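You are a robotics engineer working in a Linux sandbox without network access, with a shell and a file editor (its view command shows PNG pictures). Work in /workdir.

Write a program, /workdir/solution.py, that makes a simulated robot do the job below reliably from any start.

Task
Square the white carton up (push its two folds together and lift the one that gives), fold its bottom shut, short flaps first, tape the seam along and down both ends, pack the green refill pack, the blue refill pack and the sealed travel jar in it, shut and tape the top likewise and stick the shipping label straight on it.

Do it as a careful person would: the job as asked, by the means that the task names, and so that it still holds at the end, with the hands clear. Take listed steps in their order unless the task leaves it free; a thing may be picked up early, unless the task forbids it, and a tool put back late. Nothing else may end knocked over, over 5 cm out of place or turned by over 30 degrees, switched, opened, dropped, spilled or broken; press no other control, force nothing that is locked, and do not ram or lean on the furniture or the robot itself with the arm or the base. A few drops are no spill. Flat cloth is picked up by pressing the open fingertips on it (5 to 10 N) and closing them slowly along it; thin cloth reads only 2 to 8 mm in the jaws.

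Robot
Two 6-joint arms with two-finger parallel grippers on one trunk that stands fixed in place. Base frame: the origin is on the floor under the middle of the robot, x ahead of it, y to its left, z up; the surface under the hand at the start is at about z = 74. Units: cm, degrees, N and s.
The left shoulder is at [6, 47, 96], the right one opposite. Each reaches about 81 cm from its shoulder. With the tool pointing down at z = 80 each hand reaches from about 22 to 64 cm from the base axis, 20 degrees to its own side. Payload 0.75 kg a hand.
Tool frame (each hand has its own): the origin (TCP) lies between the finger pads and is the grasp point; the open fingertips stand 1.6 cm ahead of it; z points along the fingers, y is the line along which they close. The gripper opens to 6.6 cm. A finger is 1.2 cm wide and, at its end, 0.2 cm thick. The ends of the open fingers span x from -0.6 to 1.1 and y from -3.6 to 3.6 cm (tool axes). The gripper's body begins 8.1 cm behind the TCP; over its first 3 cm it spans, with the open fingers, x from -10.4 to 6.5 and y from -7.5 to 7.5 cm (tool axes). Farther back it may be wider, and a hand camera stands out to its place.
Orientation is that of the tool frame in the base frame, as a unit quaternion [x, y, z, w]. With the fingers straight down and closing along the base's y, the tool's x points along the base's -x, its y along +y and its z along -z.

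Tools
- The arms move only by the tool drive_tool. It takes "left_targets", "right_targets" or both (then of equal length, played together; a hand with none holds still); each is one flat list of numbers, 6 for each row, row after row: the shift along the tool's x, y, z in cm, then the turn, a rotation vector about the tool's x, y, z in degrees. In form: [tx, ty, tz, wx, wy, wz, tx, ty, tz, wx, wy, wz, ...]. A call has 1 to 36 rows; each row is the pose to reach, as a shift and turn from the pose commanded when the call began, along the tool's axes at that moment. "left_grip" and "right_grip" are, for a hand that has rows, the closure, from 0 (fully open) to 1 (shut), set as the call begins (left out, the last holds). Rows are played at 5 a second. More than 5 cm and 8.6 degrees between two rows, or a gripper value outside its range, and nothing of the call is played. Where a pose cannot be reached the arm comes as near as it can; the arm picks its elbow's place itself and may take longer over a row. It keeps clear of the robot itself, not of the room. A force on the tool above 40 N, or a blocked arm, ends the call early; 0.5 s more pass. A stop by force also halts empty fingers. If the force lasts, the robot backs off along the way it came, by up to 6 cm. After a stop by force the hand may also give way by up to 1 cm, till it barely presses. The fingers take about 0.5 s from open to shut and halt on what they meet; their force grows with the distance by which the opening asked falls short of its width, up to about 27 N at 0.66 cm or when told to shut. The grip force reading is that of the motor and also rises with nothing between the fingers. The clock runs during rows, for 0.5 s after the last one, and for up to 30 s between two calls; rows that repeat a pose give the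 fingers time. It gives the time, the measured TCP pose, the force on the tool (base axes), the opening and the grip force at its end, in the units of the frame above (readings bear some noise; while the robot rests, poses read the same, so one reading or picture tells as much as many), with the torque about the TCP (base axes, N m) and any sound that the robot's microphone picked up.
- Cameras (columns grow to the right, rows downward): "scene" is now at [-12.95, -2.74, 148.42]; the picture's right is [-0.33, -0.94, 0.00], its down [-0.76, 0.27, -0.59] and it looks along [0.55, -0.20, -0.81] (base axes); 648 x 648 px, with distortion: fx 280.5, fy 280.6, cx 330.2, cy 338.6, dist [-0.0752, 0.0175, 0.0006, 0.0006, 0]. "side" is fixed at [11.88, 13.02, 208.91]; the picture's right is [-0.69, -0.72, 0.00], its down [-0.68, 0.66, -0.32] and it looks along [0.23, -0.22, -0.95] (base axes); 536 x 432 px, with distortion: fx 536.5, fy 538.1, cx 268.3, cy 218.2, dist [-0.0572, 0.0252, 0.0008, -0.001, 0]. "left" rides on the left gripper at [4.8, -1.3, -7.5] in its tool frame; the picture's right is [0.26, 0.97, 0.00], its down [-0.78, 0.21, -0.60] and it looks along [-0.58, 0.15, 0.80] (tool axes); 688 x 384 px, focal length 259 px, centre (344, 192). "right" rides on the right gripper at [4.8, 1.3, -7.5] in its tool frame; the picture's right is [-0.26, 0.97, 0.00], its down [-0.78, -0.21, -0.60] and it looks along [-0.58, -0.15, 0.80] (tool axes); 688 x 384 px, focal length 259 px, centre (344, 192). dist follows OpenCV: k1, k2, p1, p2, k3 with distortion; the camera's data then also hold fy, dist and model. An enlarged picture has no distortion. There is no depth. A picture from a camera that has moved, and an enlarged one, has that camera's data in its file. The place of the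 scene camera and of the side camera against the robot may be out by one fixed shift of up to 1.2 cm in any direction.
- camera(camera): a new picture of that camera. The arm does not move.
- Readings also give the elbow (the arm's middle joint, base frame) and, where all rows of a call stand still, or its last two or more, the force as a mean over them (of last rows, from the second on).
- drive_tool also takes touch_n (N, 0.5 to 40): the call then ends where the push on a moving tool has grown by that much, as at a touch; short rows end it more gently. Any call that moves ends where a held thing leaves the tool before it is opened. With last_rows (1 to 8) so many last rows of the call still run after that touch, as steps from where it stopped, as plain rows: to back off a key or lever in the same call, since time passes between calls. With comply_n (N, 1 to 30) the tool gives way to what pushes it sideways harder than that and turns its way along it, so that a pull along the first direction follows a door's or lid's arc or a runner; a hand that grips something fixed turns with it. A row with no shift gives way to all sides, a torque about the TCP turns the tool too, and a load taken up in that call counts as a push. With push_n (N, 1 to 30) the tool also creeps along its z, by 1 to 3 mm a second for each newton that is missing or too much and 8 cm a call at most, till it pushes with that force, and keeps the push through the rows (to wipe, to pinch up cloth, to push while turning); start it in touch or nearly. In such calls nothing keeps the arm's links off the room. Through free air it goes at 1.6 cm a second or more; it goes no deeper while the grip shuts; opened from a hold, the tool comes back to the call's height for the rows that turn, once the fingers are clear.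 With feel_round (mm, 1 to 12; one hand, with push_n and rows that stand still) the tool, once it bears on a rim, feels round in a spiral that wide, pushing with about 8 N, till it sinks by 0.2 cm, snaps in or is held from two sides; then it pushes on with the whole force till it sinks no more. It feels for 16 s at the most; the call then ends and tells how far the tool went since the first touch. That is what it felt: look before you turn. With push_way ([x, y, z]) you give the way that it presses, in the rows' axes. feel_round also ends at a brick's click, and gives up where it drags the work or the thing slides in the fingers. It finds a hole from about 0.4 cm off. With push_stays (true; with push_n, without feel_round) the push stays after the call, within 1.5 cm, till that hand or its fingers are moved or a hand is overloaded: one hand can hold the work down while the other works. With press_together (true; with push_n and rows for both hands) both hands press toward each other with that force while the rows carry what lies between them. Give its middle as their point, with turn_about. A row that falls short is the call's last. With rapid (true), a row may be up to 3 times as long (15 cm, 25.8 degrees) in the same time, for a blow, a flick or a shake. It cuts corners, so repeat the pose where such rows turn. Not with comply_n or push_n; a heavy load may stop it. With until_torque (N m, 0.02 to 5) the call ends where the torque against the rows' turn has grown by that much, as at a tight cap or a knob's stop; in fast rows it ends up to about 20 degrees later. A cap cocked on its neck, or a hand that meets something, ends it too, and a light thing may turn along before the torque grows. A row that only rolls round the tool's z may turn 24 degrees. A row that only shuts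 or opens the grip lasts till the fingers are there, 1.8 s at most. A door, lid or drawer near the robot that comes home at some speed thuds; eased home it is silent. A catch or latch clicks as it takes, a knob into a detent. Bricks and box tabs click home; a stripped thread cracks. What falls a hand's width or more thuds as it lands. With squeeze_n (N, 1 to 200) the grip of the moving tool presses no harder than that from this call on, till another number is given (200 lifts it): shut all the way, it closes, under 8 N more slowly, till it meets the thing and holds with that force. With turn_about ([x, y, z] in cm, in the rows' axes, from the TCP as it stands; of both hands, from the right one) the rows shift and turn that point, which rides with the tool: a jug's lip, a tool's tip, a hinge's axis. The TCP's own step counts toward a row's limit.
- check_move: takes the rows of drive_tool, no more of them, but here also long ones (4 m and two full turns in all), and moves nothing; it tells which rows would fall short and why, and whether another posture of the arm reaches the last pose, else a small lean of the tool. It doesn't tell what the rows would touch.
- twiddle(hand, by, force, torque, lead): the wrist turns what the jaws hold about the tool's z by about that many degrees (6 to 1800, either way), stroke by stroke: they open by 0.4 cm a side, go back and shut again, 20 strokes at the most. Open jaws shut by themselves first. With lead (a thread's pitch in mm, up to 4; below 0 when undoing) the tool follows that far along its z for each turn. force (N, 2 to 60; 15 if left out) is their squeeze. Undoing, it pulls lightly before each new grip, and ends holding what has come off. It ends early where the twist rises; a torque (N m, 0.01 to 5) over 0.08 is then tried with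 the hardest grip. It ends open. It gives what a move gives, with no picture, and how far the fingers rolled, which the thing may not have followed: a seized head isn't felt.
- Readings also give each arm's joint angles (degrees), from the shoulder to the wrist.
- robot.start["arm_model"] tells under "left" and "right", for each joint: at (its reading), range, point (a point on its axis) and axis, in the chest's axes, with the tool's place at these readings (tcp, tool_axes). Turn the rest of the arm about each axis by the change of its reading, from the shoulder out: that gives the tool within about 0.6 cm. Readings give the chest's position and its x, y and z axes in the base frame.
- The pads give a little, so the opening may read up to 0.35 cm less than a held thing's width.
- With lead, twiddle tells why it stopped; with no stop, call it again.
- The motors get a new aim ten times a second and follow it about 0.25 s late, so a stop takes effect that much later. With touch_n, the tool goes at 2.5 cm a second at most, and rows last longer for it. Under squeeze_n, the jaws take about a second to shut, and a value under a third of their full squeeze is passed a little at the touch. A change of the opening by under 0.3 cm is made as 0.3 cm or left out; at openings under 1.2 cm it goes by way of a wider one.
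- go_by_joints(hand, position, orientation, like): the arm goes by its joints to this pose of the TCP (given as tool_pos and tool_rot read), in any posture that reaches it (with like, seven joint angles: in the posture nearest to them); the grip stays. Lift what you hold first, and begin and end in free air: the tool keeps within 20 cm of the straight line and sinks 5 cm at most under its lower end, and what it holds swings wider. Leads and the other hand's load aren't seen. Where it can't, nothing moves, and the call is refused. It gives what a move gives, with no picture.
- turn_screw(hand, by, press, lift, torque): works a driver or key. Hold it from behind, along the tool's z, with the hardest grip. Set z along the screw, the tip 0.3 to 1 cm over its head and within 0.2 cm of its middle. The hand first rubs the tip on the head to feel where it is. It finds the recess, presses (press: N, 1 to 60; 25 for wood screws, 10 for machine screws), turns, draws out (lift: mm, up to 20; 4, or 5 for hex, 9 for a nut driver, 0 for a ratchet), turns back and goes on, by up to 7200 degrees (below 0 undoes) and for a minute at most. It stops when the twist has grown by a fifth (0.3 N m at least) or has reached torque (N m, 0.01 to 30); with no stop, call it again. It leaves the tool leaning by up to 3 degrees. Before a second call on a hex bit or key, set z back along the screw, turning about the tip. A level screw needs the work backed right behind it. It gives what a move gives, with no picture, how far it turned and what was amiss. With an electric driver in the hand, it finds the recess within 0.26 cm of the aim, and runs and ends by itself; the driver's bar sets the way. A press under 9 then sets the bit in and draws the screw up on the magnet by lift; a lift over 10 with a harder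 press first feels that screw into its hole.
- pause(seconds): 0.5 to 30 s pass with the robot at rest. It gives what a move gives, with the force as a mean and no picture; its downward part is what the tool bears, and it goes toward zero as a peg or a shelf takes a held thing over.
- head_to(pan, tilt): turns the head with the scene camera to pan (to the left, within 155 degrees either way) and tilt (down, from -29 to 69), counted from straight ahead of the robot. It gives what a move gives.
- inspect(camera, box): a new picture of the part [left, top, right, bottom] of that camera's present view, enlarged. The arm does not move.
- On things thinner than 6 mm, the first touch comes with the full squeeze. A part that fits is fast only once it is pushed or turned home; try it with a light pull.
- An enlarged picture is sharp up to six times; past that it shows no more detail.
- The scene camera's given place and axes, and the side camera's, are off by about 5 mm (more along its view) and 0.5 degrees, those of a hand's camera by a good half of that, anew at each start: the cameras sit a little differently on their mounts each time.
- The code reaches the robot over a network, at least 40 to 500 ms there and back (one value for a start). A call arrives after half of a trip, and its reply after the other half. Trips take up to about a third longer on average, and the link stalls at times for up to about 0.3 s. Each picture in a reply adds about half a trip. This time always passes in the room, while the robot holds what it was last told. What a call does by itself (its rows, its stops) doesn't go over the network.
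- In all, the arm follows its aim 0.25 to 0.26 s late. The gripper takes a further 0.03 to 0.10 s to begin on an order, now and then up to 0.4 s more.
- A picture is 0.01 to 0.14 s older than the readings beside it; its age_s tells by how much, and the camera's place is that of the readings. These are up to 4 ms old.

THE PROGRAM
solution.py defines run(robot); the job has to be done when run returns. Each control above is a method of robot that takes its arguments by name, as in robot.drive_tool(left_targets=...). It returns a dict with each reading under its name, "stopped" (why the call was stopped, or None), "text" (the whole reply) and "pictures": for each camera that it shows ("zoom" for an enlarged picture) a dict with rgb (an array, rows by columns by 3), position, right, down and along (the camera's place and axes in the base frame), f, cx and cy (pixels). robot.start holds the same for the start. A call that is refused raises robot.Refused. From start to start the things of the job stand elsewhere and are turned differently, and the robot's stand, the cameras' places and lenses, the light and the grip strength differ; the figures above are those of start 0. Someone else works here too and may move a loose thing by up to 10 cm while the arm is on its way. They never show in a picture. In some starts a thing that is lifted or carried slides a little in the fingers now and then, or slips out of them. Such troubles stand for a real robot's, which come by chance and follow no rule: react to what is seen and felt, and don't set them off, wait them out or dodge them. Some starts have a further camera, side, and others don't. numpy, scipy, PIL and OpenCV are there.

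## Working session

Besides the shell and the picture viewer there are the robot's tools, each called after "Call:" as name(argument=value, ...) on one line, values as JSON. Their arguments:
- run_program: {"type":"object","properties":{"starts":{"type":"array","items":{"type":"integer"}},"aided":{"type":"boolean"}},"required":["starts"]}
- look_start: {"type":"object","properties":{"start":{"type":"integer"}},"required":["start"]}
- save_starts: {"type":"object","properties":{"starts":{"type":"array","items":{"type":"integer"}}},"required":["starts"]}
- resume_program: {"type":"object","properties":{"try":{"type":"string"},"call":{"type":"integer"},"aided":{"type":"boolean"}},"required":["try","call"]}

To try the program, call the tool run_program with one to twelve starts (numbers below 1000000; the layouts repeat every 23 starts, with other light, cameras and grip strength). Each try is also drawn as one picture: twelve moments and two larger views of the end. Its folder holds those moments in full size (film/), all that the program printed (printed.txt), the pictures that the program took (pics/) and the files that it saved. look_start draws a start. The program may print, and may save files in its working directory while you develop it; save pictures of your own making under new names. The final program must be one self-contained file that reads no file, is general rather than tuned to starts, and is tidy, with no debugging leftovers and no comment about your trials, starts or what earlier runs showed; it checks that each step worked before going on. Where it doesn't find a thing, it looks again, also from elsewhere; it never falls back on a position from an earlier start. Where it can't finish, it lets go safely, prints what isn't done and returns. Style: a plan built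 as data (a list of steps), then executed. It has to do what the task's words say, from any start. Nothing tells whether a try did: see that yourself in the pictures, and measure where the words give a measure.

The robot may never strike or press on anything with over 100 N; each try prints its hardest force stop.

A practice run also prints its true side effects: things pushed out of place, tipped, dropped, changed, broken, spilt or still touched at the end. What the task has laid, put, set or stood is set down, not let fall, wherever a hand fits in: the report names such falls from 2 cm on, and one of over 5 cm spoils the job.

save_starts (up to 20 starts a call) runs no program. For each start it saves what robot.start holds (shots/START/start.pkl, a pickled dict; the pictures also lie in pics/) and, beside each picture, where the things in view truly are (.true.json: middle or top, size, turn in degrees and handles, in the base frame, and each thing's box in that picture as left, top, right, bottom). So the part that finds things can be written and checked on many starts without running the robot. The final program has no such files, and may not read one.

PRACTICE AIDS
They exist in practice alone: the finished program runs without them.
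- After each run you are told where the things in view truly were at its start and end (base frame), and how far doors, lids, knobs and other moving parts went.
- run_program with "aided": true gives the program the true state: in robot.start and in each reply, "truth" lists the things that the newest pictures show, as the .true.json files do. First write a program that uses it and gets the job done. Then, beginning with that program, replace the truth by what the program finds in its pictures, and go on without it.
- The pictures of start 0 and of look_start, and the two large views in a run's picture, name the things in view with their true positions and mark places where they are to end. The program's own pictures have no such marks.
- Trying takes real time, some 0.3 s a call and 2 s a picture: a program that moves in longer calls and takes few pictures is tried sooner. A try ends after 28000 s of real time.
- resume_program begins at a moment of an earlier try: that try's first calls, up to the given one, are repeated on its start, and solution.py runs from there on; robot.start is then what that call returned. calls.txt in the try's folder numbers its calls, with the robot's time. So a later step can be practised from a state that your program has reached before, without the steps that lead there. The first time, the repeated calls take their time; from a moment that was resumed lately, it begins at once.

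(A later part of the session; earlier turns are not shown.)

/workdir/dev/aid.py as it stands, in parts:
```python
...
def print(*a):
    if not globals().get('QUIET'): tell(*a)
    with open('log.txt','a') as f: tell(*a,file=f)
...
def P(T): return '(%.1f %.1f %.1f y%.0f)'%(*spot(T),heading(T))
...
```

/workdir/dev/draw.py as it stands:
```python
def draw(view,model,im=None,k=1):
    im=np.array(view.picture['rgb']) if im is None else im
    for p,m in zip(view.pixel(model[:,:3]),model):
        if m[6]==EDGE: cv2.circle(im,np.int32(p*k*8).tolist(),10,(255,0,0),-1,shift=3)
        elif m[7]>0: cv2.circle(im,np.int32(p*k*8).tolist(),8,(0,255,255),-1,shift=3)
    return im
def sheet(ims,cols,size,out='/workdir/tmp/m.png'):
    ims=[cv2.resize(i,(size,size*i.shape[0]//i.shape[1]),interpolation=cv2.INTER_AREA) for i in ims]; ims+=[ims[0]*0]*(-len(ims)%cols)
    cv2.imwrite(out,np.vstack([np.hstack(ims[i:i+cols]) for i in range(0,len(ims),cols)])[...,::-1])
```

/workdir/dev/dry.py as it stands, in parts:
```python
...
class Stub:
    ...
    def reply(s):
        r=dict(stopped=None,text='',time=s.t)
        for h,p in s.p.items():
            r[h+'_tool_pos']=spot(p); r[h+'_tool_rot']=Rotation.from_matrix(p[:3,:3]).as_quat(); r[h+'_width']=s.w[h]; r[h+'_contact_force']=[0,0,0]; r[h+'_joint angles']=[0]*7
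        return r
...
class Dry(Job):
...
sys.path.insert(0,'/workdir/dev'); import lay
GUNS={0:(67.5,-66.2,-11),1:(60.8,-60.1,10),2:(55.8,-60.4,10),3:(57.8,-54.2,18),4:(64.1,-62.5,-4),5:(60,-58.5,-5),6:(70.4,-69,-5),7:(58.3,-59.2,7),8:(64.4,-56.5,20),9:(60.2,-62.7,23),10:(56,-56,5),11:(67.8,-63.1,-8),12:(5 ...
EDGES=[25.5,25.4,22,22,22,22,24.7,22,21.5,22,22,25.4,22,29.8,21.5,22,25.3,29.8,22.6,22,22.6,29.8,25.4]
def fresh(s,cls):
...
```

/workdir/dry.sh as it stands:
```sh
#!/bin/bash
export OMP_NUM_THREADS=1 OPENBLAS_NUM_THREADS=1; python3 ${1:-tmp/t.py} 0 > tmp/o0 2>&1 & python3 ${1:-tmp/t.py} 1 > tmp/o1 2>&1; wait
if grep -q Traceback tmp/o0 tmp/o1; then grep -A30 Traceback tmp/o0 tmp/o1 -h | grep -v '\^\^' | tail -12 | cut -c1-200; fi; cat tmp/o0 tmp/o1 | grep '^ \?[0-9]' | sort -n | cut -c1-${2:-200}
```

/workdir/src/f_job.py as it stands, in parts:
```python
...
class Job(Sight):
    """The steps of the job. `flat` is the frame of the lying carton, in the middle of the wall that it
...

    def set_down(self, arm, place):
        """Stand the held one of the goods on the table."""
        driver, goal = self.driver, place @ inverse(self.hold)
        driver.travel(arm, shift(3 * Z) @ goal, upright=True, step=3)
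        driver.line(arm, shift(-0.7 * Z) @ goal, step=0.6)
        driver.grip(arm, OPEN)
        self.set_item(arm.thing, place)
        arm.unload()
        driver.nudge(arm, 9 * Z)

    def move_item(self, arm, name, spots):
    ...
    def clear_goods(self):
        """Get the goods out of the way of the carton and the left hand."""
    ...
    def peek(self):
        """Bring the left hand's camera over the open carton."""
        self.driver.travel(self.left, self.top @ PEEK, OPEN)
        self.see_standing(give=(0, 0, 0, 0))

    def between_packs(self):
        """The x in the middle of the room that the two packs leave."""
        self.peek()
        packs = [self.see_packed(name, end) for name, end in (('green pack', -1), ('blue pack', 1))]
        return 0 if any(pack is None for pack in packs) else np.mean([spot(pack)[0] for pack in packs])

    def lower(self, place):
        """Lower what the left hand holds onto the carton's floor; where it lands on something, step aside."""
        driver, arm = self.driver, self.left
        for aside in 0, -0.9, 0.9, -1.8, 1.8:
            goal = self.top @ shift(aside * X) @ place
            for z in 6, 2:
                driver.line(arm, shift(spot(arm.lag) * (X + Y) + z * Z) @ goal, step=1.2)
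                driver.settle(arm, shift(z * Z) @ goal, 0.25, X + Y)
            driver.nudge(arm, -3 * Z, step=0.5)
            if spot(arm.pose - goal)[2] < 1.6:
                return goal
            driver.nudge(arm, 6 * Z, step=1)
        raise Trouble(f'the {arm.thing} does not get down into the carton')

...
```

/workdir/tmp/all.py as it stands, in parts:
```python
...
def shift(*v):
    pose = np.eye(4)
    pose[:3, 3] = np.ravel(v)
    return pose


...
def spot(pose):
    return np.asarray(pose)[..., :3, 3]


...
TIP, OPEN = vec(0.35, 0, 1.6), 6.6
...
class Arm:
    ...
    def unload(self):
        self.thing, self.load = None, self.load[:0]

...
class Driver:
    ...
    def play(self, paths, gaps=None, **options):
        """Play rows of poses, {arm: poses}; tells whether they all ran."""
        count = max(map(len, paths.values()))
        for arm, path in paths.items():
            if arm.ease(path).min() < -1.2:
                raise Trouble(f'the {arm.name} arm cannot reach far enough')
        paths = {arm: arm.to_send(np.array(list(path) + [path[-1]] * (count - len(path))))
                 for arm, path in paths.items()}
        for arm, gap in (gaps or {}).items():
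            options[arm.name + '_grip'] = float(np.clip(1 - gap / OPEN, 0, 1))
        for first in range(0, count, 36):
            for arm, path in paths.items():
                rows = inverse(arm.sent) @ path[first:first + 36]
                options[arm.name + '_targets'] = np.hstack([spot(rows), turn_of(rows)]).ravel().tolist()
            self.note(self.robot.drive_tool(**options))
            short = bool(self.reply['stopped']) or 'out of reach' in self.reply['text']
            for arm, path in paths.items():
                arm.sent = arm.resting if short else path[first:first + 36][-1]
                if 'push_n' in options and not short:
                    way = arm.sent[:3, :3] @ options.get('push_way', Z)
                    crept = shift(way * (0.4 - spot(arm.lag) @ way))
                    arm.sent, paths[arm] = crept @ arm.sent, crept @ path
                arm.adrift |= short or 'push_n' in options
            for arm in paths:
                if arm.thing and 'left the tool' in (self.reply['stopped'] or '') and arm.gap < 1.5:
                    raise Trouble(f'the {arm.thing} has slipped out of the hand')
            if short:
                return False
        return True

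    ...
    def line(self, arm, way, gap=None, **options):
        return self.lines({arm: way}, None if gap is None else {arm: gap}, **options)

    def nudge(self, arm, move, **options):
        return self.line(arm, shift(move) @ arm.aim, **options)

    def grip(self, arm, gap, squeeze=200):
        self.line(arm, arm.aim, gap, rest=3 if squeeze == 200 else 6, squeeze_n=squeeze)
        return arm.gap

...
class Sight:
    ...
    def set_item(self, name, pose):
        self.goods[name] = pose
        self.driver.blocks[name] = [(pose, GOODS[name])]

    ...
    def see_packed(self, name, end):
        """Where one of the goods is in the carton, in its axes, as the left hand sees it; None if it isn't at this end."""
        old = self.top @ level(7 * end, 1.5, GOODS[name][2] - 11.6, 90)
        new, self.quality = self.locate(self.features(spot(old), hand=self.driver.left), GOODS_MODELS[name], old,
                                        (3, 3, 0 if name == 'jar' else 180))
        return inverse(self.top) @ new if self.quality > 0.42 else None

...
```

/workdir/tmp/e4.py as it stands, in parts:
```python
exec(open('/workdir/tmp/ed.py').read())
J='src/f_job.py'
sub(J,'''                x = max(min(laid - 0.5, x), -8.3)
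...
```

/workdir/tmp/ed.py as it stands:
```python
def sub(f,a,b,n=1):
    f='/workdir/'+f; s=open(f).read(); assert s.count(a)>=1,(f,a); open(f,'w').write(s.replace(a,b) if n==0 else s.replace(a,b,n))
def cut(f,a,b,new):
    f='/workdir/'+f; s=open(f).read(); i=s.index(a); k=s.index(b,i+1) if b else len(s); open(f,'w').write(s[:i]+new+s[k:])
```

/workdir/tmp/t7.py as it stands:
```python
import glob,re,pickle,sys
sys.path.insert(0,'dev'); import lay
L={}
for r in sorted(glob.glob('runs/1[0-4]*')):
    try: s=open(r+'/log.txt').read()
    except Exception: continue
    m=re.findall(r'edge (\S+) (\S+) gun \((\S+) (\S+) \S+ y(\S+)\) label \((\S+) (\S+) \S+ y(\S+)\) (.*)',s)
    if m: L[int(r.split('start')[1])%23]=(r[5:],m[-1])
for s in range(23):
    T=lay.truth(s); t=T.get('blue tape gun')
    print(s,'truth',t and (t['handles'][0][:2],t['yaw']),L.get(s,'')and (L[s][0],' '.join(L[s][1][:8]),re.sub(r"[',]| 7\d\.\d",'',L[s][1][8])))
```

```bash
cd /workdir; cat > tmp/e1.py <<'E'
exec(open('/workdir/tmp/ed.py').read())
F='src/f_job.py'
sub(F,"""    def set_down(self, arm, place):""",'''    def let_go(self, arm):
        """Begin to rise while the jaws still hold, as the hand shifts aside when its joints turn round."""
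        self.driver.nudge(arm, (1 - spot(arm.lag)[2]) * Z, step=0.5)
        self.driver.grip(arm, OPEN)
        arm.unload()
        self.driver.nudge(arm, 4 * Z, step=1)

    def set_down(self, arm, place):''')
sub(F,"""        driver.grip(arm, OPEN)
        self.set_item(arm.thing, place)
        arm.unload()
        driver.nudge(arm, 9 * Z)
""","""        self.set_item(arm.thing, place)
        self.let_go(arm)
        driver.nudge(arm, 3.5 * Z)
""")
sub(F,"""        driver.grip(arm, OPEN)
        arm.unload()
        driver.line(arm, [shift(z * Z) @ goal for z in (4, 14)], step=1.5)
""","""        self.let_go(arm)
        driver.line(arm, shift(14 * Z) @ goal, step=1.5)
""")
E
python3 tmp/e1.py; for r in 1129 1137 1145 1134 1127; do echo == $r; awk '/^#19 /,/^#21 /' runs/143_start$r/log.txt | sed 's/(the readings are from after the stop)//; s/drive_tool//' | cut -c1-200; done; grep -n "\[57[67]" -B3 -A3 runs/143_start1145/log.txt | cut -c1-330
```

```text
== 1129
#19 pack done: call 426 t=1070 cpu 10 margin 1.5 rss 365
   v75 top (31.6 4.1 86.3 y-88) sh 90 [  1.  -2.  -2. -52.] q 0.43 true (30.9 4.1 y-88) z 86.2 tilt 0 sh 90 btf=0 ftf=-43 ltf=0 rtf=0
   [436 ] row 3 (right hand): F at 57 N ;  []
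   v76 top (34.0 -11.8 86.3 y-99) sh 90 [ 80.  58.  -2. -52.] q 0.57 true (33.6 -11.6 y-98) z 86.2 tilt 0 sh 90 btf=0 ftf=-43 ltf=97 rtf=58
   v77 top (34.1 -11.8 86.3 y-98) sh 90 [ 83.  58.  -2. -52.] q 0.51 true (33.6 -11.6 y-98) z 86.2 tilt 0 sh 90 btf=0 ftf=-43 ltf=97 rtf=58
   [450 ] row 3 (right hand): F at 54 N ;  []
   v78 top (34.3 -10.4 86.3 y-98) sh 90 [ 84.  61.  -1. -52.] q 0.51 true (33.8 -10.2 y-97) z 86.2 tilt 0 sh 90 btf=0 ftf=-42 ltf=98 rtf=61
   v79 top (34.3 -10.4 86.3 y-97) sh 90 [ 81.  61.  -1. -52.] q 0.49 true (33.8 -10.2 y-97) z 86.2 tilt 0 sh 90 btf=0 ftf=-42 ltf=98 rtf=61
   v80 top (33.7 -12.6 86.3 y-95) sh 90 [ 93.  95.  -2. -52.] q 0.58 true (33.2 -12.4 y-95) z 86.2 tilt 0 sh 90 btf=0 ftf=-42 ltf=98 rtf=97
#20 fold_short_flaps done: call 466 t=1184 cpu 10 margin 0.4 rss 365
   v81 top (33.0 -12.7 86.3 y-98) sh 90 [93. 95.  3. 89.] q 0.61 true (32.7 -12.6 y-97) z 86.2 tilt 0 sh 90 btf=1 ftf=90 ltf=98 rtf=97
   v82 top (32.9 -12.8 86.3 y-97) sh 90 [93. 95. 48. 89.] q 0.51 true (32.7 -12.6 y-97) z 86.2 tilt 0 sh 90 btf=48 ftf=90 ltf=98 rtf=97
   v83 top (33.2 -12.8 86.3 y-98) sh 90 [93. 95. 88. 89.] q 0.50 true (32.6 -12.6 y-98) z 86.2 tilt 0 sh 90 btf=88 ftf=91 ltf=103 rtf=101
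#21 shut_long_flaps done: call 486 t=1246 cpu 5 margin 0.4 rss 373
== 1137
#19 pack done: call 418 t=936 cpu 12 margin 0.4 rss 374
   v74 top (28.3 1.3 86.3 y-85) sh 90 [ -0.  -0.  -2. -41.] q 0.37 true (28.0 1.1 y-87) z 86.2 tilt 0 sh 89 btf=0 ftf=-42 ltf=-1 rtf=0
   [429 ] row 3 (right hand): F at 54 N ;  []
   v75 top (32.7 -10.4 86.3 y-98) sh 90 [102.  56.  -2. -41.] q 0.59 true (32.4 -10.6 y-99) z 86.2 tilt 0 sh 89 btf=0 ftf=-42 ltf=96 rtf=56
   v76 top (32.7 -10.3 86.3 y-98) sh 90 [ 82.  56.  -2. -41.] q 0.57 true (32.4 -10.6 y-99) z 86.2 tilt 0 sh 89 btf=0 ftf=-42 ltf=96 rtf=56
   [443 ] row 3 (right hand): F at 56 N ;  []
   v77 top (33.2 -10.8 86.3 y-98) sh 90 [103.  64.  -3. -41.] q 0.59 true (32.8 -10.9 y-99) z 86.2 tilt 0 sh 89 btf=0 ftf=-42 ltf=98 rtf=63
   v78 top (33.2 -10.7 86.3 y-98) sh 90 [ 90.  64.  -3. -41.] q 0.58 true (32.8 -10.9 y-99) z 86.2 tilt 0 sh 89 btf=0 ftf=-42 ltf=98 rtf=63
   v79 top (32.5 -12.7 86.3 y-96) sh 90 [102.  96.  -2. -41.] q 0.60 true (32.2 -12.9 y-97) z 86.2 tilt 0 sh 89 btf=0 ftf=-42 ltf=98 rtf=99
#20 fold_short_flaps done: call 459 t=1041 cpu 13 margin -0.5 rss 374
   v80 top (32.2 -12.9 86.3 y-98) sh 90 [102.  96.   1.  92.] q 0.64 true (31.9 -12.9 y-99) z 86.2 tilt 0 sh 89 btf=1 ftf=90 ltf=98 rtf=97
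   v81 top (32.1 -12.5 86.3 y-99) sh 90 [102.  96.  54.  92.] q 0.57 true (31.9 -12.9 y-99) z 86.2 tilt 0 sh 89 btf=47 ftf=90 ltf=98 rtf=97
   [477 ]  ["left hand out of reach, approached as far as the arm can: row 5 (row 5: the arm would meet the robot's body; s"]
   [478 ] row 1 (left hand): the arm was blocked (hand on something outside); th []
   [479 ] row 1 (left hand): the arm was blocked (hand on something outside); th []
TROUBLE 21 shut_long_flaps () Trouble('the right arm was stopped on its way') [('shut_long_flaps', 1748), ('park', 449), ('travel', 441)] call 479
   at l tip [ 34.2 -16.1  86.9] err [ 0.  -0.1 -0.6] F [-0.5  3.8  8.7] w 0.0 ease 4.8
   at r tip [ 36.7 -20.4  85.2] err [-0.  0.  0.] F [-1.8 -1.8 -0.4] w 6.6 ease 10.6
Could not shut and tape the top: the right arm was stopped on its way.
   withdrawn right
   [486 ] row 1 (left hand): the arm was blocked (hand on something outside); th []
   withdrawn left
   v83 taped (32.1 -12.5 86.3 y-99) q 0.08 -10.5 
   v84 top (31.9 -13.0 86.3 y-98) sh 90 [102.  96.  45.  53.] q 0.63 
   v85 top (31.9 -13.1 86.3 y-98) sh 90 [102.  96.  45.  53.] q 0.62 true (31.6 -13.3 y-98) z 86.2 tilt 0 sh 89 btf=50 ftf=53 ltf=98 rtf=97
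   v86 top (33.7 -8.3 86.3 y-93) sh 90 [102.  96.  45.  53.] q 0.59 
   v87 top (33.5 -8.3 86.3 y-94) sh 90 [102.  96.  44.  75.] q 0.67 true (33.1 -8.6 y-95) z 86.2 tilt 0 sh 89 btf=50 ftf=90 ltf=98 rtf=97
   v88 top (33.5 -8.4 86.3 y-94) sh 90 [102.  96.  42.  75.] q 0.58 true (33.1 -8.6 y-95) z 86.2 tilt 0 sh 89 btf=51 ftf=90 ltf=99 rtf=97
   v89 top (33.3 -8.4 86.3 y-96) sh 90 [102.  96.  88.  75.] q 0.45 true (33.0 -8.8 y-96) z 86.2 tilt 0 sh 89 btf=88 ftf=91 ltf=105 rtf=97
#21 shut_long_flaps done: call 521 t=1201 cpu 8 margin 0.3 rss 374
== 1145
#19 pack done: call 427 t=965 cpu 11 margin 1.8 rss 372
   v74 top (29.7 3.4 86.3 y-86) sh 90 [  4.  10.  -0. -64.] q 0.37 true (29.1 3.8 y-87) z 86.2 tilt 0 sh 88 btf=-1 ftf=-33 ltf=5 rtf=0
   [438 ] row 4 (right hand): F at 50 N ;  []
   v75 top (34.0 -12.0 86.3 y-95) sh 90 [104.  52.  -0. -64.] q 0.54 true (33.6 -11.8 y-97) z 86.2 tilt 0 sh 88 btf=-1 ftf=-33 ltf=97 rtf=49
   v76 top (34.1 -12.0 86.3 y-96) sh 90 [ 91.  52.  -0. -64.] q 0.49 true (33.6 -11.8 y-97) z 86.2 tilt 0 sh 88 btf=-1 ftf=-33 ltf=97 rtf=49
   v77 top (34.7 -13.8 86.3 y-96) sh 90 [ 98.  92.  -3. -64.] q 0.54 true (34.0 -13.9 y-97) z 86.2 tilt 0 sh 88 btf=-1 ftf=-33 ltf=98 rtf=89
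#20 fold_short_flaps done: call 454 t=1041 cpu 9 margin 0.8 rss 372
   v78 top (34.1 -14.3 86.3 y-98) sh 90 [98. 92. -0. 97.] q 0.51 true (33.6 -14.1 y-99) z 86.2 tilt 0 sh 88 btf=-1 ftf=90 ltf=98 rtf=91
   v79 top (34.0 -14.3 86.3 y-99) sh 90 [98. 92. 49. 97.] q 0.65 true (33.6 -14.0 y-99) z 86.2 tilt 0 sh 88 btf=46 ftf=90 ltf=98 rtf=92
   v80 top (33.6 -14.4 86.3 y-99) sh 90 [98. 92. 88. 97.] q 0.53 true (33.3 -14.2 y-100) z 86.2 tilt 0 sh 88 btf=87 ftf=90 ltf=98 rtf=92
#21 shut_long_flaps done: call 476 t=1100 cpu 5 margin 0.8 rss 381
== 1134
#19 pack done: call 428 t=890 cpu 10 margin 1.4 rss 367
   v76 top (29.6 2.4 86.3 y-88) sh 90 [  3.  -1.  -2. -48.] q 0.39 true (29.4 2.3 y-88) z 86.2 tilt 0 sh 89 btf=0 ftf=-45 ltf=0 rtf=0
   v77 top (33.1 -13.9 86.3 y-95) sh 90 [ 61. -15.  -2. -48.] q 0.49 true (33.0 -13.8 y-96) z 86.2 tilt 0 sh 89 btf=0 ftf=-45 ltf=61 rtf=160
   v78 top (33.2 -14.0 86.3 y-95) sh 90 [ 60. -14.  -2. -48.] q 0.48 true (33.0 -13.8 y-96) z 86.2 tilt 0 sh 89 btf=0 ftf=-45 ltf=61 rtf=160
   v79 top (33.3 -13.2 86.3 y-95) sh 90 [ 63.   0.  -2. -48.] q 0.48 true (33.1 -13.0 y-94) z 86.2 tilt 0 sh 89 btf=0 ftf=-45 ltf=65 rtf=160
   v80 top (33.4 -13.1 86.3 y-94) sh 90 [ 64.  -2.  -2. -48.] q 0.48 true (33.1 -13.0 y-94) z 86.2 tilt 0 sh 89 btf=0 ftf=-45 ltf=65 rtf=160
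   v81 top (33.1 -13.0 86.3 y-94) sh 90 [ 86.  97.  -1. -48.] q 0.61 true (32.9 -12.9 y-94) z 86.2 tilt 0 sh 89 btf=0 ftf=-45 ltf=92 rtf=98
   v82 top (33.1 -12.8 86.3 y-94) sh 90 [ 88.  92.  -1. -48.] q 0.60 true (32.9 -12.9 y-94) z 86.2 tilt 0 sh 89 btf=0 ftf=-45 ltf=92 rtf=98
   v83 top (33.6 -12.7 86.3 y-97) sh 90 [ 92.  94.  -2. -48.] q 0.66 true (33.5 -12.6 y-97) z 86.2 tilt 0 sh 89 btf=0 ftf=-44 ltf=96 rtf=98
#20 fold_short_flaps done: call 477 t=1016 cpu 17 margin 0.3 rss 367
   v84 top (33.2 -13.1 86.3 y-100) sh 90 [92. 94.  2. 90.] q 0.65 true (33.0 -12.7 y-99) z 86.2 tilt 0 sh 89 btf=1 ftf=90 ltf=96 rtf=98
   v85 top (33.2 -13.1 86.3 y-100) sh 90 [92. 94. 46. 90.] q 0.58 true (33.0 -12.7 y-99) z 86.2 tilt 0 sh 89 btf=46 ftf=90 ltf=96 rtf=98
   v86 top (33.2 -12.8 86.3 y-100) sh 90 [92. 94. 88. 90.] q 0.55 true (33.0 -12.8 y-100) z 86.2 tilt 0 sh 89 btf=88 ftf=91 ltf=105 rtf=98
#21 shut_long_flaps done: call 497 t=1070 cpu 5 margin 0.3 rss 370
== 1127
#19 pack done: call 435 t=918 cpu 6 margin 1.5 rss 363
   v78 top (33.0 5.2 86.3 y-92) sh 90 [  2.   4.  -2. -40.] q 0.56 true (32.5 5.2 y-92) z 86.2 tilt 0 sh 90 btf=0 ftf=-42 ltf=0 rtf=1
   v79 top (35.1 -14.5 86.3 y-94) sh 90 [  6.  82.  -2. -40.] q 0.50 true (34.8 -14.4 y-95) z 86.2 tilt 0 sh 90 btf=0 ftf=-42 ltf=129 rtf=160
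   v80 top (35.1 -14.6 86.3 y-95) sh 90 [  5.  84.  -2. -40.] q 0.43 true (34.8 -14.4 y-95) z 86.2 tilt 0 sh 90 btf=0 ftf=-42 ltf=129 rtf=160
   v81 top (35.2 -14.1 86.3 y-95) sh 90 [ 95.  94.  -2. -40.] q 0.62 true (34.8 -14.0 y-95) z 86.2 tilt 0 sh 90 btf=0 ftf=-42 ltf=95 rtf=98
#20 fold_short_flaps done: call 459 t=989 cpu 7 margin 0.9 rss 365
   v82 top (34.5 -14.3 86.3 y-97) sh 90 [95. 94.  3. 89.] q 0.74 true (34.3 -14.1 y-97) z 86.2 tilt 0 sh 90 btf=1 ftf=90 ltf=96 rtf=97
   v83 top (34.8 -14.2 86.3 y-98) sh 90 [95. 94. 42. 89.] q 0.65 true (34.3 -14.1 y-97) z 86.2 tilt 0 sh 89 btf=46 ftf=90 ltf=97 rtf=97
   v84 top (34.8 -14.2 86.3 y-99) sh 90 [95. 94. 88. 89.] q 0.59 true (34.2 -14.1 y-98) z 86.2 tilt 0 sh 89 btf=88 ftf=91 ltf=103 rtf=100
#21 shut_long_flaps done: call 478 t=1043 cpu 5 margin 0.9 rss 365
180-   v107 held q 0.86 err [ 0.4  1.7 -1.4] grip [-24.6   2.9   1.6] pitch 25 off -6.4 -1.5 | roller [12.8 -0.8 -1.5] lean 80 tilt 5.0 yaw 2.1
181-   [574 drive_tool] row 5 (right hand): F at 40 N (the readings are from after the stop) ( ["right hand out of reach, approached as far as the arm can: row 4 (row 4: the arm would meet the robot's body; "]
182-   v108 held q 0.88 err [ 0.2  1.5 -1.3] grip [-24.6   2.9   1.5] pitch 25 off -5.7 -1.7 | roller [12.1 -1.3 -1.5] lean 84 tilt 5.0 yaw 3.2
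183:   [576 drive_tool] row 3 (right hand): F at 65 N (the readings are from after the stop) ( []
184:   [577 drive_tool] row 3 (right hand): F at 58 N (the readings are from after the stop) ( ["right hand out of reach, approached as far as the arm can: row 3 (row 3: the arm would meet the robot's body; "]
185-   [578 drive_tool]  ['heard: rip, snap, rip']
186-   [580 drive_tool]  ['heard: rip']
187-   [581 drive_tool]  ['heard: snap']
```

```bash
cd /workdir; cat > tmp/e1.py <<'E'
exec(open('/workdir/tmp/ed.py').read())
F='src/f_job.py'
cut(F,"    def between_packs(self):","    def lower(self, place):",'''    def between_packs(self):
        """The x nearest to the carton's middle at which the two packs leave room for the jar."""
        self.peek()
        left, right = (self.see_packed(name, end) for name, end in (('green pack', -1), ('blue pack', 1)))
        return 0.3 if left is None or right is None else np.median([spot(left)[0] + 5.9, 0.3, spot(right)[0] - 5.9])

''')
E
python3 tmp/e1.py; python3 tmp/t7.py | tail -12; cat tmp/t2.py; cat tmp/t6h.py | head -30
```

```text
11 truth None ('131_start1046', '25.4 49.4 67.8 -63.1 -8 54.8 11.2 10', '[(31.1 12.9 y-87) (41.5 11.1 y-112) (37.4 26.8 y0)]')
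12 truth None ('138_start1093', '21.8 49.4 55.6 -54.9 11 49.4 13.9 0', '[(25.7 9.1 y78) (36.4 9.9 y-93) (26.7 27.2 y0)]')
13 truth None ('131_start1048', '29.8 34.6 65.7 -64.2 12 62.9 -5.4 -1', '[(34.7 -9.2 y-98) (47.0 -4.2 y79) (50.3 15.6 y0)]')
14 truth None ('142_start1118', '21.6 54.4 56.3 -51.7 24 55.4 14.3 -3', '[(25.9 11.3 y-77) (41.8 13.9 y-33) (29.6 25.4 y0)]')
15 truth None ('138_start1096', '21.8 39.6 59.8 -64.9 1 56.8 2.3 -16', '[(45.6 20.9 y-44) (35.4 3.9 y-94) (32.4 18.9 y0)]')
16 truth None ('142_start1120', '25.4 54.4 62.5 -48.6 25 58.8 14.6 -18', '[(32.4 13.2 y-77) (44.3 12.6 y-51) (37.3 30.0 y0)]')
17 truth None ('143_start1144', '30.0 44.2 66.9 -61.8 9 60.8 7.7 -7', '[(36.3 2.1 y-92) (47.3 1.1 y-15) (45.4 24.9 y0)]')
18 truth None ('143_start1145', '22.6 54.6 51.7 -41.9 24 47.6 11.4 -4', '[(31.8 12.2 y-168) (25.5 39.9 y178) (31.7 32.2 y0)]')
19 truth ([37.0, -64.7], -10.0) ('143_start1146', '21.8 39.4 59.0 -72.1 -10 48.2 -3.5 8', '[(28.9 13.0 y-68) (24.5 -4.6 y131) (50.8 10.4 y0)]')
20 truth ([34.8, -61.6], -10.0) ('131_start1055', '22.6 39.8 58.3 -69.1 -9 42.8 -0.0 17', '[(25.4 10.7 y-135) (27.9 -3.7 y-167) (38.1 23.3 y0)]')
21 truth None ('143_start1148', '29.6 39.2 71.7 -65.7 23 56.3 -0.2 12', '[(41.5 -2.1 y-28) (39.6 24.4 y-168) (43.8 9.4 y0)]')
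22 truth None ('143_start1149', '24.8 49.8 64.4 -53.2 6 53.2 15.1 -20', '[(31.4 12.4 y-68) (42.6 13.1 y-95) (44.8 26.4 y0)]')
exec(open('/workdir/dev/dry.py').read())
def why(j,arm,ways,skip=()):
    ways=np.array(ways); d=j.driver
    for w in ways.reshape(-1,*ways.shape[-3:]):
        b=arm.balls(w,OPEN); g={n:box_gap(x,b).min() for n,x in [*[('body%d'%k,(x[0],x[1]+1.5)) for k,x in enumerate(BODY)],*[(n+'.'*k,x) for n,xs in d.blocks.items() if n not in skip for k,x in enumerate(xs)]] if n not in skip}; g['table']=(b[...,6:,2]-b[...,6:,3]).min()-74; n=min(g,key=g.get)
        print('  ease',arm.ease(w),'q5',arm.joints(w)[:,4].round(),'q6',arm.joints(w)[:,5].round(),'r',norm(arm.wrist(w)).round(),n,'%.1f'%g[n])
def tell(j):
    arm,goal,gap,up=j.driver.last; d=j.driver; o=d.other(arm)
    for n,p in(('from',arm.aim),('to',goal)):
        b=arm.balls(p,gap); g={n:box_gap(x,b).min() for n,x in [*[('body%d'%k,(x[0],x[1]+1.5)) for k,x in enumerate(BODY)],*[(n+'.'*k,x) for n,xs in d.blocks.items() for k,x in enumerate(xs)]]}; g['table']=(b[:,2]-b[:,3]).min()-74; g['other']=ball_gap(b,o.balls(o.pose))-1
        print('  ',arm.name,n,spot(p),'z',p[:3,2],'q',arm.joints(p).round(),'ease %.1f'%arm.ease(p),{k:round(v,1) for k,v in g.items() if v<3})
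exec(open('/workdir/tmp/t2.py').read())
import os
def names(d,skip): return ['plat','trunk','shR','shL']+[n for n,bs in d.blocks.items() if n not in skip for b in bs]+['table']
_st=Job.station
def station(j,places,merit,moves,wish,now=None):
    r=_st(j,places,merit,moves,wish,now); out=[]; d=j.driver
    m=merit(r[None])[0]
    if m<1: out.append('own %.1f'%m)
    for k,(arm,ways) in enumerate(moves):
        w=r@np.asarray(ways); ms=d.merit(arm,w,['carton']); b=w[np.argmax(ms)]
        if ms.max()<1:
            g=d.room(arm,b,['carton'],OPEN,True).min(0); e=arm.ease(b)
            out.append('%d%s:'%(k,arm.name[0])+','.join(['%s%.1f'%(n[:5],x) for n,x in zip(names(d,['carton']),g) if x<1]+(['ease%.1f@%d r%.0f'%(e.min(),e.argmin(),norm(arm.wrist(b[e.argmin()])))] if e.min()<1 else [])))
    c=sys._getframe(1).f_code.co_name; c=sys._getframe(2).f_code.co_name if c=='standing_place' else c
    j.notes=getattr(j,'notes',{}); j.notes[c[:5]+('%d'%r[2,3])]='%s %s'%(P(r),' '.join(out)) if out else ''
    return r
Dry.station=station
```

```bash
cd /workdir; python3 tmp/t7.py | head -11 | cut -c1-110; python3 - <<'E'
exec(open('/workdir/tmp/ed.py').read())
sub('dev/dry.py','17:(68,-60,10)','17:(66.9,-61.8,9)'); sub('dev/dry.py','22:(64,-58,10)','22:(64.4,-53.2,6)')
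E
grep -h "^edge" runs/143_start1137/log.txt | tail -1; time ./dry.sh tmp/t5.py 420
```

```text
0 truth None ('143_start1127', '25.4 44.4 67.4 -66.4 -11 55.9 3.0 23', '[(31.6 4.1 y-88) (41.3 2.5 y113) (41.9
1 truth None ('142_start1105', '25.4 44.8 60.8 -60.1 10 55.3 9.1 0', '[(32.7 14.6 y-111) (44.9 3.5 y100) (43.5
2 truth None ('143_start1129', '22.2 44.4 55.7 -60.4 10 50.7 8.7 -0', '[(28.0 4.9 y-87) (39.9 0.1 y-116) (33.5
3 truth None ('142_start1107', '21.8 44.6 57.8 -54.2 18 51.4 11.5 -2', '[(25.4 7.1 y-90) (38.6 6.8 y-29) (35.3
4 truth None ('138_start1085', '22.2 49.2 64.1 -62.5 -4 46.7 13.3 6', '[(27.0 10.2 y-79) (36.3 15.2 y78) (42.0
5 truth None ('142_start1109', '22.0 49.6 60.0 -58.5 -5 57.7 9.6 25', '[(29.8 9.3 y61) (44.5 11.1 y69) (34.1 2
6 truth None ('138_start1087', '24.6 39.4 70.4 -69.0 -5 52.3 2.2 30', '[(32.1 -15.2 y-104) (30.7 -0.6 y-92) (3
7 truth None ('143_start1134', '22.0 49.6 58.1 -59.0 7 47.4 9.0 7', '[(27.0 5.8 y-102) (37.3 5.1 y-70) (33.6 3
8 truth None ('142_start1112', '21.4 49.2 64.4 -56.5 20 46.9 14.2 -18', '[(27.5 0.8 y-72) (36.9 7.2 y-89) (37.
9 truth None ('143_start1136', '22.2 39.6 60.3 -62.4 24 53.4 5.6 -8', '[(28.4 16.7 y0) (28.0 -0.3 y-111) (54.5
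10 truth None ('143_start1137', '22.4 50.0 50.3 -54.7 20 43.3 11.1 26', '[(28.6 13.0 y-53) (27.3 31.0 y111) (4
edge 22.4 50.0 gun (50.3 -54.7 76.9 y20) label (43.3 11.1 81.5 y26) ['(28.6 13.0 76.0 y-53)', '(27.3 31.0 76.0 y111)', '(44.6 25.1 79.1 y0)']
 0 e26 lab(55 3) gun0 squar74 (40.0 -17.0 74.0 y-80) own 0.7 4r:plat0.8; closi93 (34.0 -13.0 93.7 y-90) 0l:ease0.8@0 r58 1r:ease0.8@0 r58  !!tape_left_wall[]: the tape does not take on the end wall [1900]
 1 e25 lab(55 9) gun0 squar74 (39.9 -17.0 74.0 y-90) 1r:gun0.7 4r:plat0.9; closi93 (33.9 -13.0 93.7 y-90) 0l:ease0.8@0 r58 1r:ease0.8@0 r58  !!tape_left_wall[]: the tape does not take on the end wall [1900]
 2 e22 lab(50 9) gun-8 squar74 (40.0 -17.5 74.0 y-90) 4r:plat0.9  !!tape_left_wall[]: the tape does not take on the end wall [1900]
 3 e22 lab(52 11) gun0 squar74 (36.5 -8.0 74.0 y-62) own 0.4 1r:gun0.8  !!tape_left_wall[]: the tape does not take on the end wall [1900]
 4 e22 lab(47 14) gun0   !!tape_left_wall[]: the tape does not take on the end wall [1900]
 5 e22 lab(58 10) gun0   !!tape_left_wall[]: the tape does not take on the end wall [1900]
 6 e25 lab(53 3) gun0 squar74 (39.2 -25.0 74.0 y-92) 0l:label0.8 4r:plat0.7,shR0.6; closi93 (33.2 -13.0 93.7 y-90) 0l:ease0.9@0 r58  !!tape_left_wall[]: the tape does not take on the end wall [1900]
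 7 e22 lab(47 9) gun-16 squar74 (39.5 -26.0 74.0 y-96) 0l:ease1.0@0 r57 4r:plat0.7  !!tape_left_wall[]: the tape does not take on the end wall [1900]
 8 e22 lab(47 15) gun0 squar74 (37.5 -14.0 74.0 y-83) 4r:plat0.7  !!tape_left_wall[]: the tape does not take on the end wall [1900]
 9 e22 lab(53 6) gun0 squar74 (39.5 -20.0 74.0 y-88) own 0.5 1r:gun0.3 4r:plat0.7  !!tape_left_wall[]: the tape does not take on the end wall [1900]
10 e22 lab(43 11) gun-16 squar74 (39.5 -21.0 74.0 y-75) own 0.8 4r:shR0.8  !!tape_left_wall[]: the tape does not take on the end wall [1900]
11 e25 lab(55 11) gun0 squar74 (36.9 -14.0 74.0 y-58) own 0.3; closi93 (33.9 -13.0 93.7 y-90) 0l:ease0.8@0 r58 1r:ease0.8@0 r58  !!tape_left_wall[]: the tape does not take on the end wall [1900]
12 e22 lab(50 14) gun-8   !!tape_left_wall[]: the tape does not take on the end wall [1900]
13 e30 lab(63 -5)    !!clear_goods[]: the goods could not be moved out of the way [1520]
14 e22 lab(56 14) gun0   !!tape_left_wall[]: the tape does not take on the end wall [1900]
15 e22 lab(57 2) gun0   !!tape_left_wall[]: the tape does not take on the end wall [1900]
16 e25 lab(58 15) gun0 closi93 (33.8 -13.0 93.7 y-90) 0l:ease0.8@0 r58 1r:ease0.9@0 r58  !!tape_left_wall[]: the tape does not take on the end wall [1900]
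17 e30 lab(60 8) gun0 closi93 (35.3 -13.0 93.7 y-90) own 0.2 0l:ease0.5@0 r58 1r:ease0.3@0 r59 5r:ease0.6@0 r58  !!tape_left_wall[]: the tape does not take on the end wall [1900]
18 e23 lab(47 12) gun-16 squar74 (32.3 -8.5 74.0 y-80) own -0.2 4r:plat-0.6  !!tape_left_wall[]: the tape does not take on the end wall [1900]
19 e22 lab(49 -3) gun-8 squar74 (41.0 -28.0 74.0 y-88) own 0.1 0l:label0.3,ease0.2@2 r51 4r:plat0.7  !!tape_left_wall[]: the tape does not take on the end wall [1900]
20 e23 lab(42 -0) gun-8 squar74 (38.6 -25.0 74.0 y-76) own 0.1 0l:ease0.1@1 r51 4r:plat0.1; closi93 (29.6 -13.0 93.7 y-90) own 0.7  !!tape_left_wall[]: the tape does not take on the end wall [1900]
21 e30 lab(56 0) gun0 closi93 (35.3 -13.0 93.7 y-90) own 0.2 0l:ease0.5@0 r58 1r:ease0.3@0 r59 5r:ease0.6@0 r58  !!tape_left_wall[]: the tape does not take on the end wall [1900]
22 e25 lab(54 15) gun0 squar74 (35.4 -11.0 74.0 y-85) 4r:plat0.7; closi93 (33.9 -13.0 93.7 y-90) 0l:ease0.8@0 r58 1r:ease0.8@0 r58  !!tape_left_wall[]: the tape does not take on the end wall [1900]
real	1m57.833s
user	3m34.007s
sys	0m3.066s
```

```bash
cd /workdir; python3 - <<'E'
exec(open('/workdir/tmp/ed.py').read())
sub('dev/dry.py',"r=dict(stopped=None,text='',time=s.t)","r=dict(stopped=None,text='heard: rip',time=s.t)"); sub('dev/dry.py','10:(56,-56,5)','10:(50.3,-54.7,20)')
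E
S="[10,20,19,6,7,21]" ./dry.sh tmp/t5.py 520; ls runs/131_start1048 | head -20
```

```text
 6 e25 lab(53 3) gun0 squar74 (39.2 -25.0 74.0 y-92) 0l:label0.8 4r:plat0.7,shR0.6; closi93 (33.2 -13.0 93.7 y-90) 0l:ease0.9@0 r58 
 7 e22 lab(47 9) gun-16 squar74 (39.5 -26.0 74.0 y-96) 0l:ease1.0@0 r57 4r:plat0.7; closi86 (33.5 -13.0 86.3 y-95) 1r:plat0.9,gun0.5 2l:plat0.3 
10 e22 lab(43 11) gun-16 squar74 (39.5 -21.0 74.0 y-75) own 0.8 1r:gun0.8 4r:shR0.8; turn_86 (29.0 0.5 86.3 y-85) own 0.4 0l:ease0.5@2 r58; closi86 (33.5 -8.5 86.3 y-95) own 0.6 1r:plat0.9,gun0.4,ease0.7@0 r58 2l:plat0.3 5r:ease-0.1@0 r59 
19 e22 lab(49 -3) gun-8 squar74 (41.0 -28.0 74.0 y-88) own 0.1 0l:label0.3,ease0.2@2 r51 4r:plat0.7; closi86 (35.0 -16.0 86.3 y-95) own 0.6 0l:ease0.5@1 r58 
20 e23 lab(42 -0) gun-8 squar74 (38.6 -25.0 74.0 y-76) own 0.1 0l:ease0.1@1 r51 4r:plat0.1; closi93 (29.6 -13.0 93.7 y-90) own 0.7; turn_86 (28.1 0.5 86.3 y-90) own 0.2; closi86 (37.1 -17.5 86.3 y-100) own -0.4 0l:ease-0.4@1 r59 1r:plat0.2,gun0.6 6l:ease-0.5@1 r60  !!fold_short_flaps[]: the left arm cannot reach far enough [1703, 325, 292]
21 e30 lab(56 0) gun0 closi93 (35.3 -13.0 93.7 y-90) own 0.2 0l:ease0.5@0 r58 1r:ease0.3@0 r59 5r:ease0.6@0 r58; turn_86 (36.8 5.0 86.3 y-95) own 0.4 3l:green1.0; closi86 (36.8 -16.0 86.3 y-95) own 0.4 0l:ease0.1@1 r59 5r:ease0.2@0 r59; label86 (42.8 -22.0 86.3 y-55) 0l:ease0.7@1 r55 
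calls.txt
film
film.png
log.txt
mark_1.pkl
pics
printed.txt
solution.py
v001_lying.pkl
v001_lying.png
v002_lying.pkl
v002_lying.png
v003_hand.pkl
v003_hand.png
v004_hand.pkl
v004_hand.png
v005_hand.pkl
v005_hand.png
v006_hand.pkl
v006_hand.png
```

Call:
look_start(start=13)

```text
time: 0.0
left_tool_pos: [34.98, 3.88, 99.74]
left_tool_rot: [0.003, 1.0, 0.008, -0.005]
left_contact_force: [-1.0, 1.0, -0.4]
left_ft_torque: [0.03, 0.01, -0.01]
left_width: 6.6
left_gripper_force: 0.0
left_joint angles: [56.1, 36.1, 0.0, 48.2, 0.1, 96.8, 55.8]
left_elbow: [18.5, 28.31, 116.7]
right_tool_pos: [36.03, -27.31, 108.33]
right_tool_rot: [-0.002, 1.0, -0.004, -0.007]
right_contact_force: [-0.2, -0.7, -0.3]
right_ft_torque: [0.01, -0.03, -0.01]
right_width: 6.6
right_gripper_force: 0.1
right_joint angles: [33.2, 0.7, 0.0, 84.7, 0.1, 95.5, 33.0]
right_elbow: [11.31, -43.5, 125.89]
chest position: [0.0, -0.01, 95.97]
chest axes: [[1.0, 0.0, 0.0], [0.0, 1.0, 0.0], [0.0, 0.0, 1.0]]
head pan, tilt: [-4.8, 43.7]
pictures: runs/148_start13/pics/000_scene.png, runs/148_start13/pics/000_right.png, runs/148_start13/pics/000_left.png, runs/148_start13/pics/000_side.png
```

View /workdir/runs/148_start13/pics/000_scene.png

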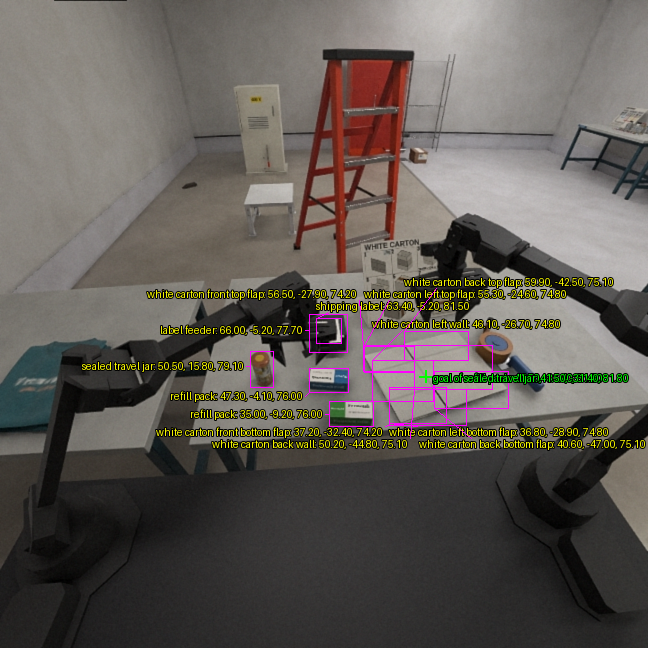

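View /workdir/runs/148_start13/pics/000_side.png

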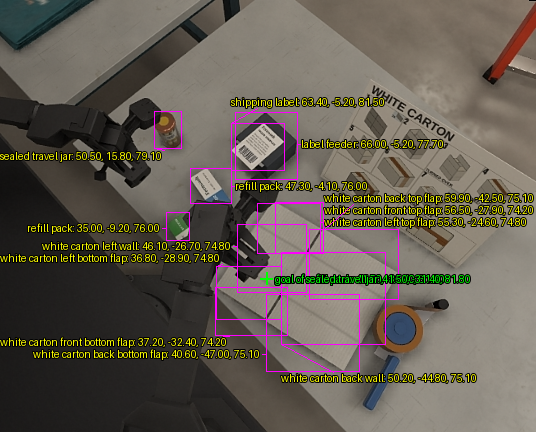

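```bash
cd /workdir; cat > tmp/t.py <<'E'
exec(open('/workdir/tmp/t2.py').read())
for se in 33,34.6:
    j=fresh(13,Dry); j.side_edge=se
    _mi=Job.move_item
    def mi(j,arm,name,spots):
        r=_mi(j,arm,name,spots); print(arm.name,name,len(spots),r,P(j.goods[name])); return r
    Dry.move_item=mi
    try: j.clear_goods()
    except Trouble as e: print(e)
E
python3 tmp/t.py; grep -h "^edge" runs/*/log.txt | awk '$2>29 && $2<31 {print $2,$3,$10,$11}' | sort | uniq -c | sort -k4 | head -30
```

```text
left jar 32 True (60.0 27.0 79.1 y0)
left blue pack 68 True (40.5 27.0 76.0 y0)
left green pack 68 False (35.0 -9.2 76.0 y-98)
right green pack 128 True (45.0 8.0 76.0 y45)
left green pack 68 False (45.0 8.0 76.0 y45)
right green pack 128 True (45.0 8.0 76.0 y45)
left green pack 68 False (45.0 8.0 76.0 y45)
right green pack 128 True (45.0 8.0 76.0 y45)
left green pack 68 False (45.0 8.0 76.0 y45)
right green pack 128 True (45.0 8.0 76.0 y45)
left green pack 68 False (45.0 8.0 76.0 y45)
right green pack 128 True (45.0 8.0 76.0 y45)
left green pack 68 False (45.0 8.0 76.0 y45)
right green pack 128 True (45.0 8.0 76.0 y45)
left green pack 68 False (45.0 8.0 76.0 y45)
right green pack 128 True (45.0 8.0 76.0 y45)
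the goods could not be moved out of the way
left jar 32 True (60.0 28.6 79.1 y0)
left blue pack 68 True (40.5 28.6 76.0 y0)
left green pack 68 False (35.0 -9.2 76.0 y-98)
right green pack 128 True (45.0 8.0 76.0 y45)
left green pack 68 False (45.0 8.0 76.0 y45)
right green pack 128 True (45.0 8.0 76.0 y45)
left green pack 68 False (45.0 8.0 76.0 y45)
right green pack 128 True (45.0 8.0 76.0 y45)
left green pack 68 False (45.0 8.0 76.0 y45)
right green pack 128 True (45.0 8.0 76.0 y45)
left green pack 68 False (45.0 8.0 76.0 y45)
right green pack 128 True (45.0 8.0 76.0 y45)
left green pack 68 False (45.0 8.0 76.0 y45)
right green pack 128 True (45.0 8.0 76.0 y45)
left green pack 68 False (45.0 8.0 76.0 y45)
right green pack 128 True (45.0 8.0 76.0 y45)
the goods could not be moved out of the way
      1 29.8 39.2 (56.2 -0.1
      1 29.6 39.2 (56.2 -0.2
      1 29.6 39.2 (56.3 -0.2
      1 30.0 39.2 (56.4 -0.2
      1 30.0 44.2 (60.8 7.7
      1 30.2 44.4 (60.9 7.7
      1 29.8 34.6 (62.8 -5.4
      1 29.8 34.6 (62.9 -5.4
      2 30.0 gun -5.3 81.5
```

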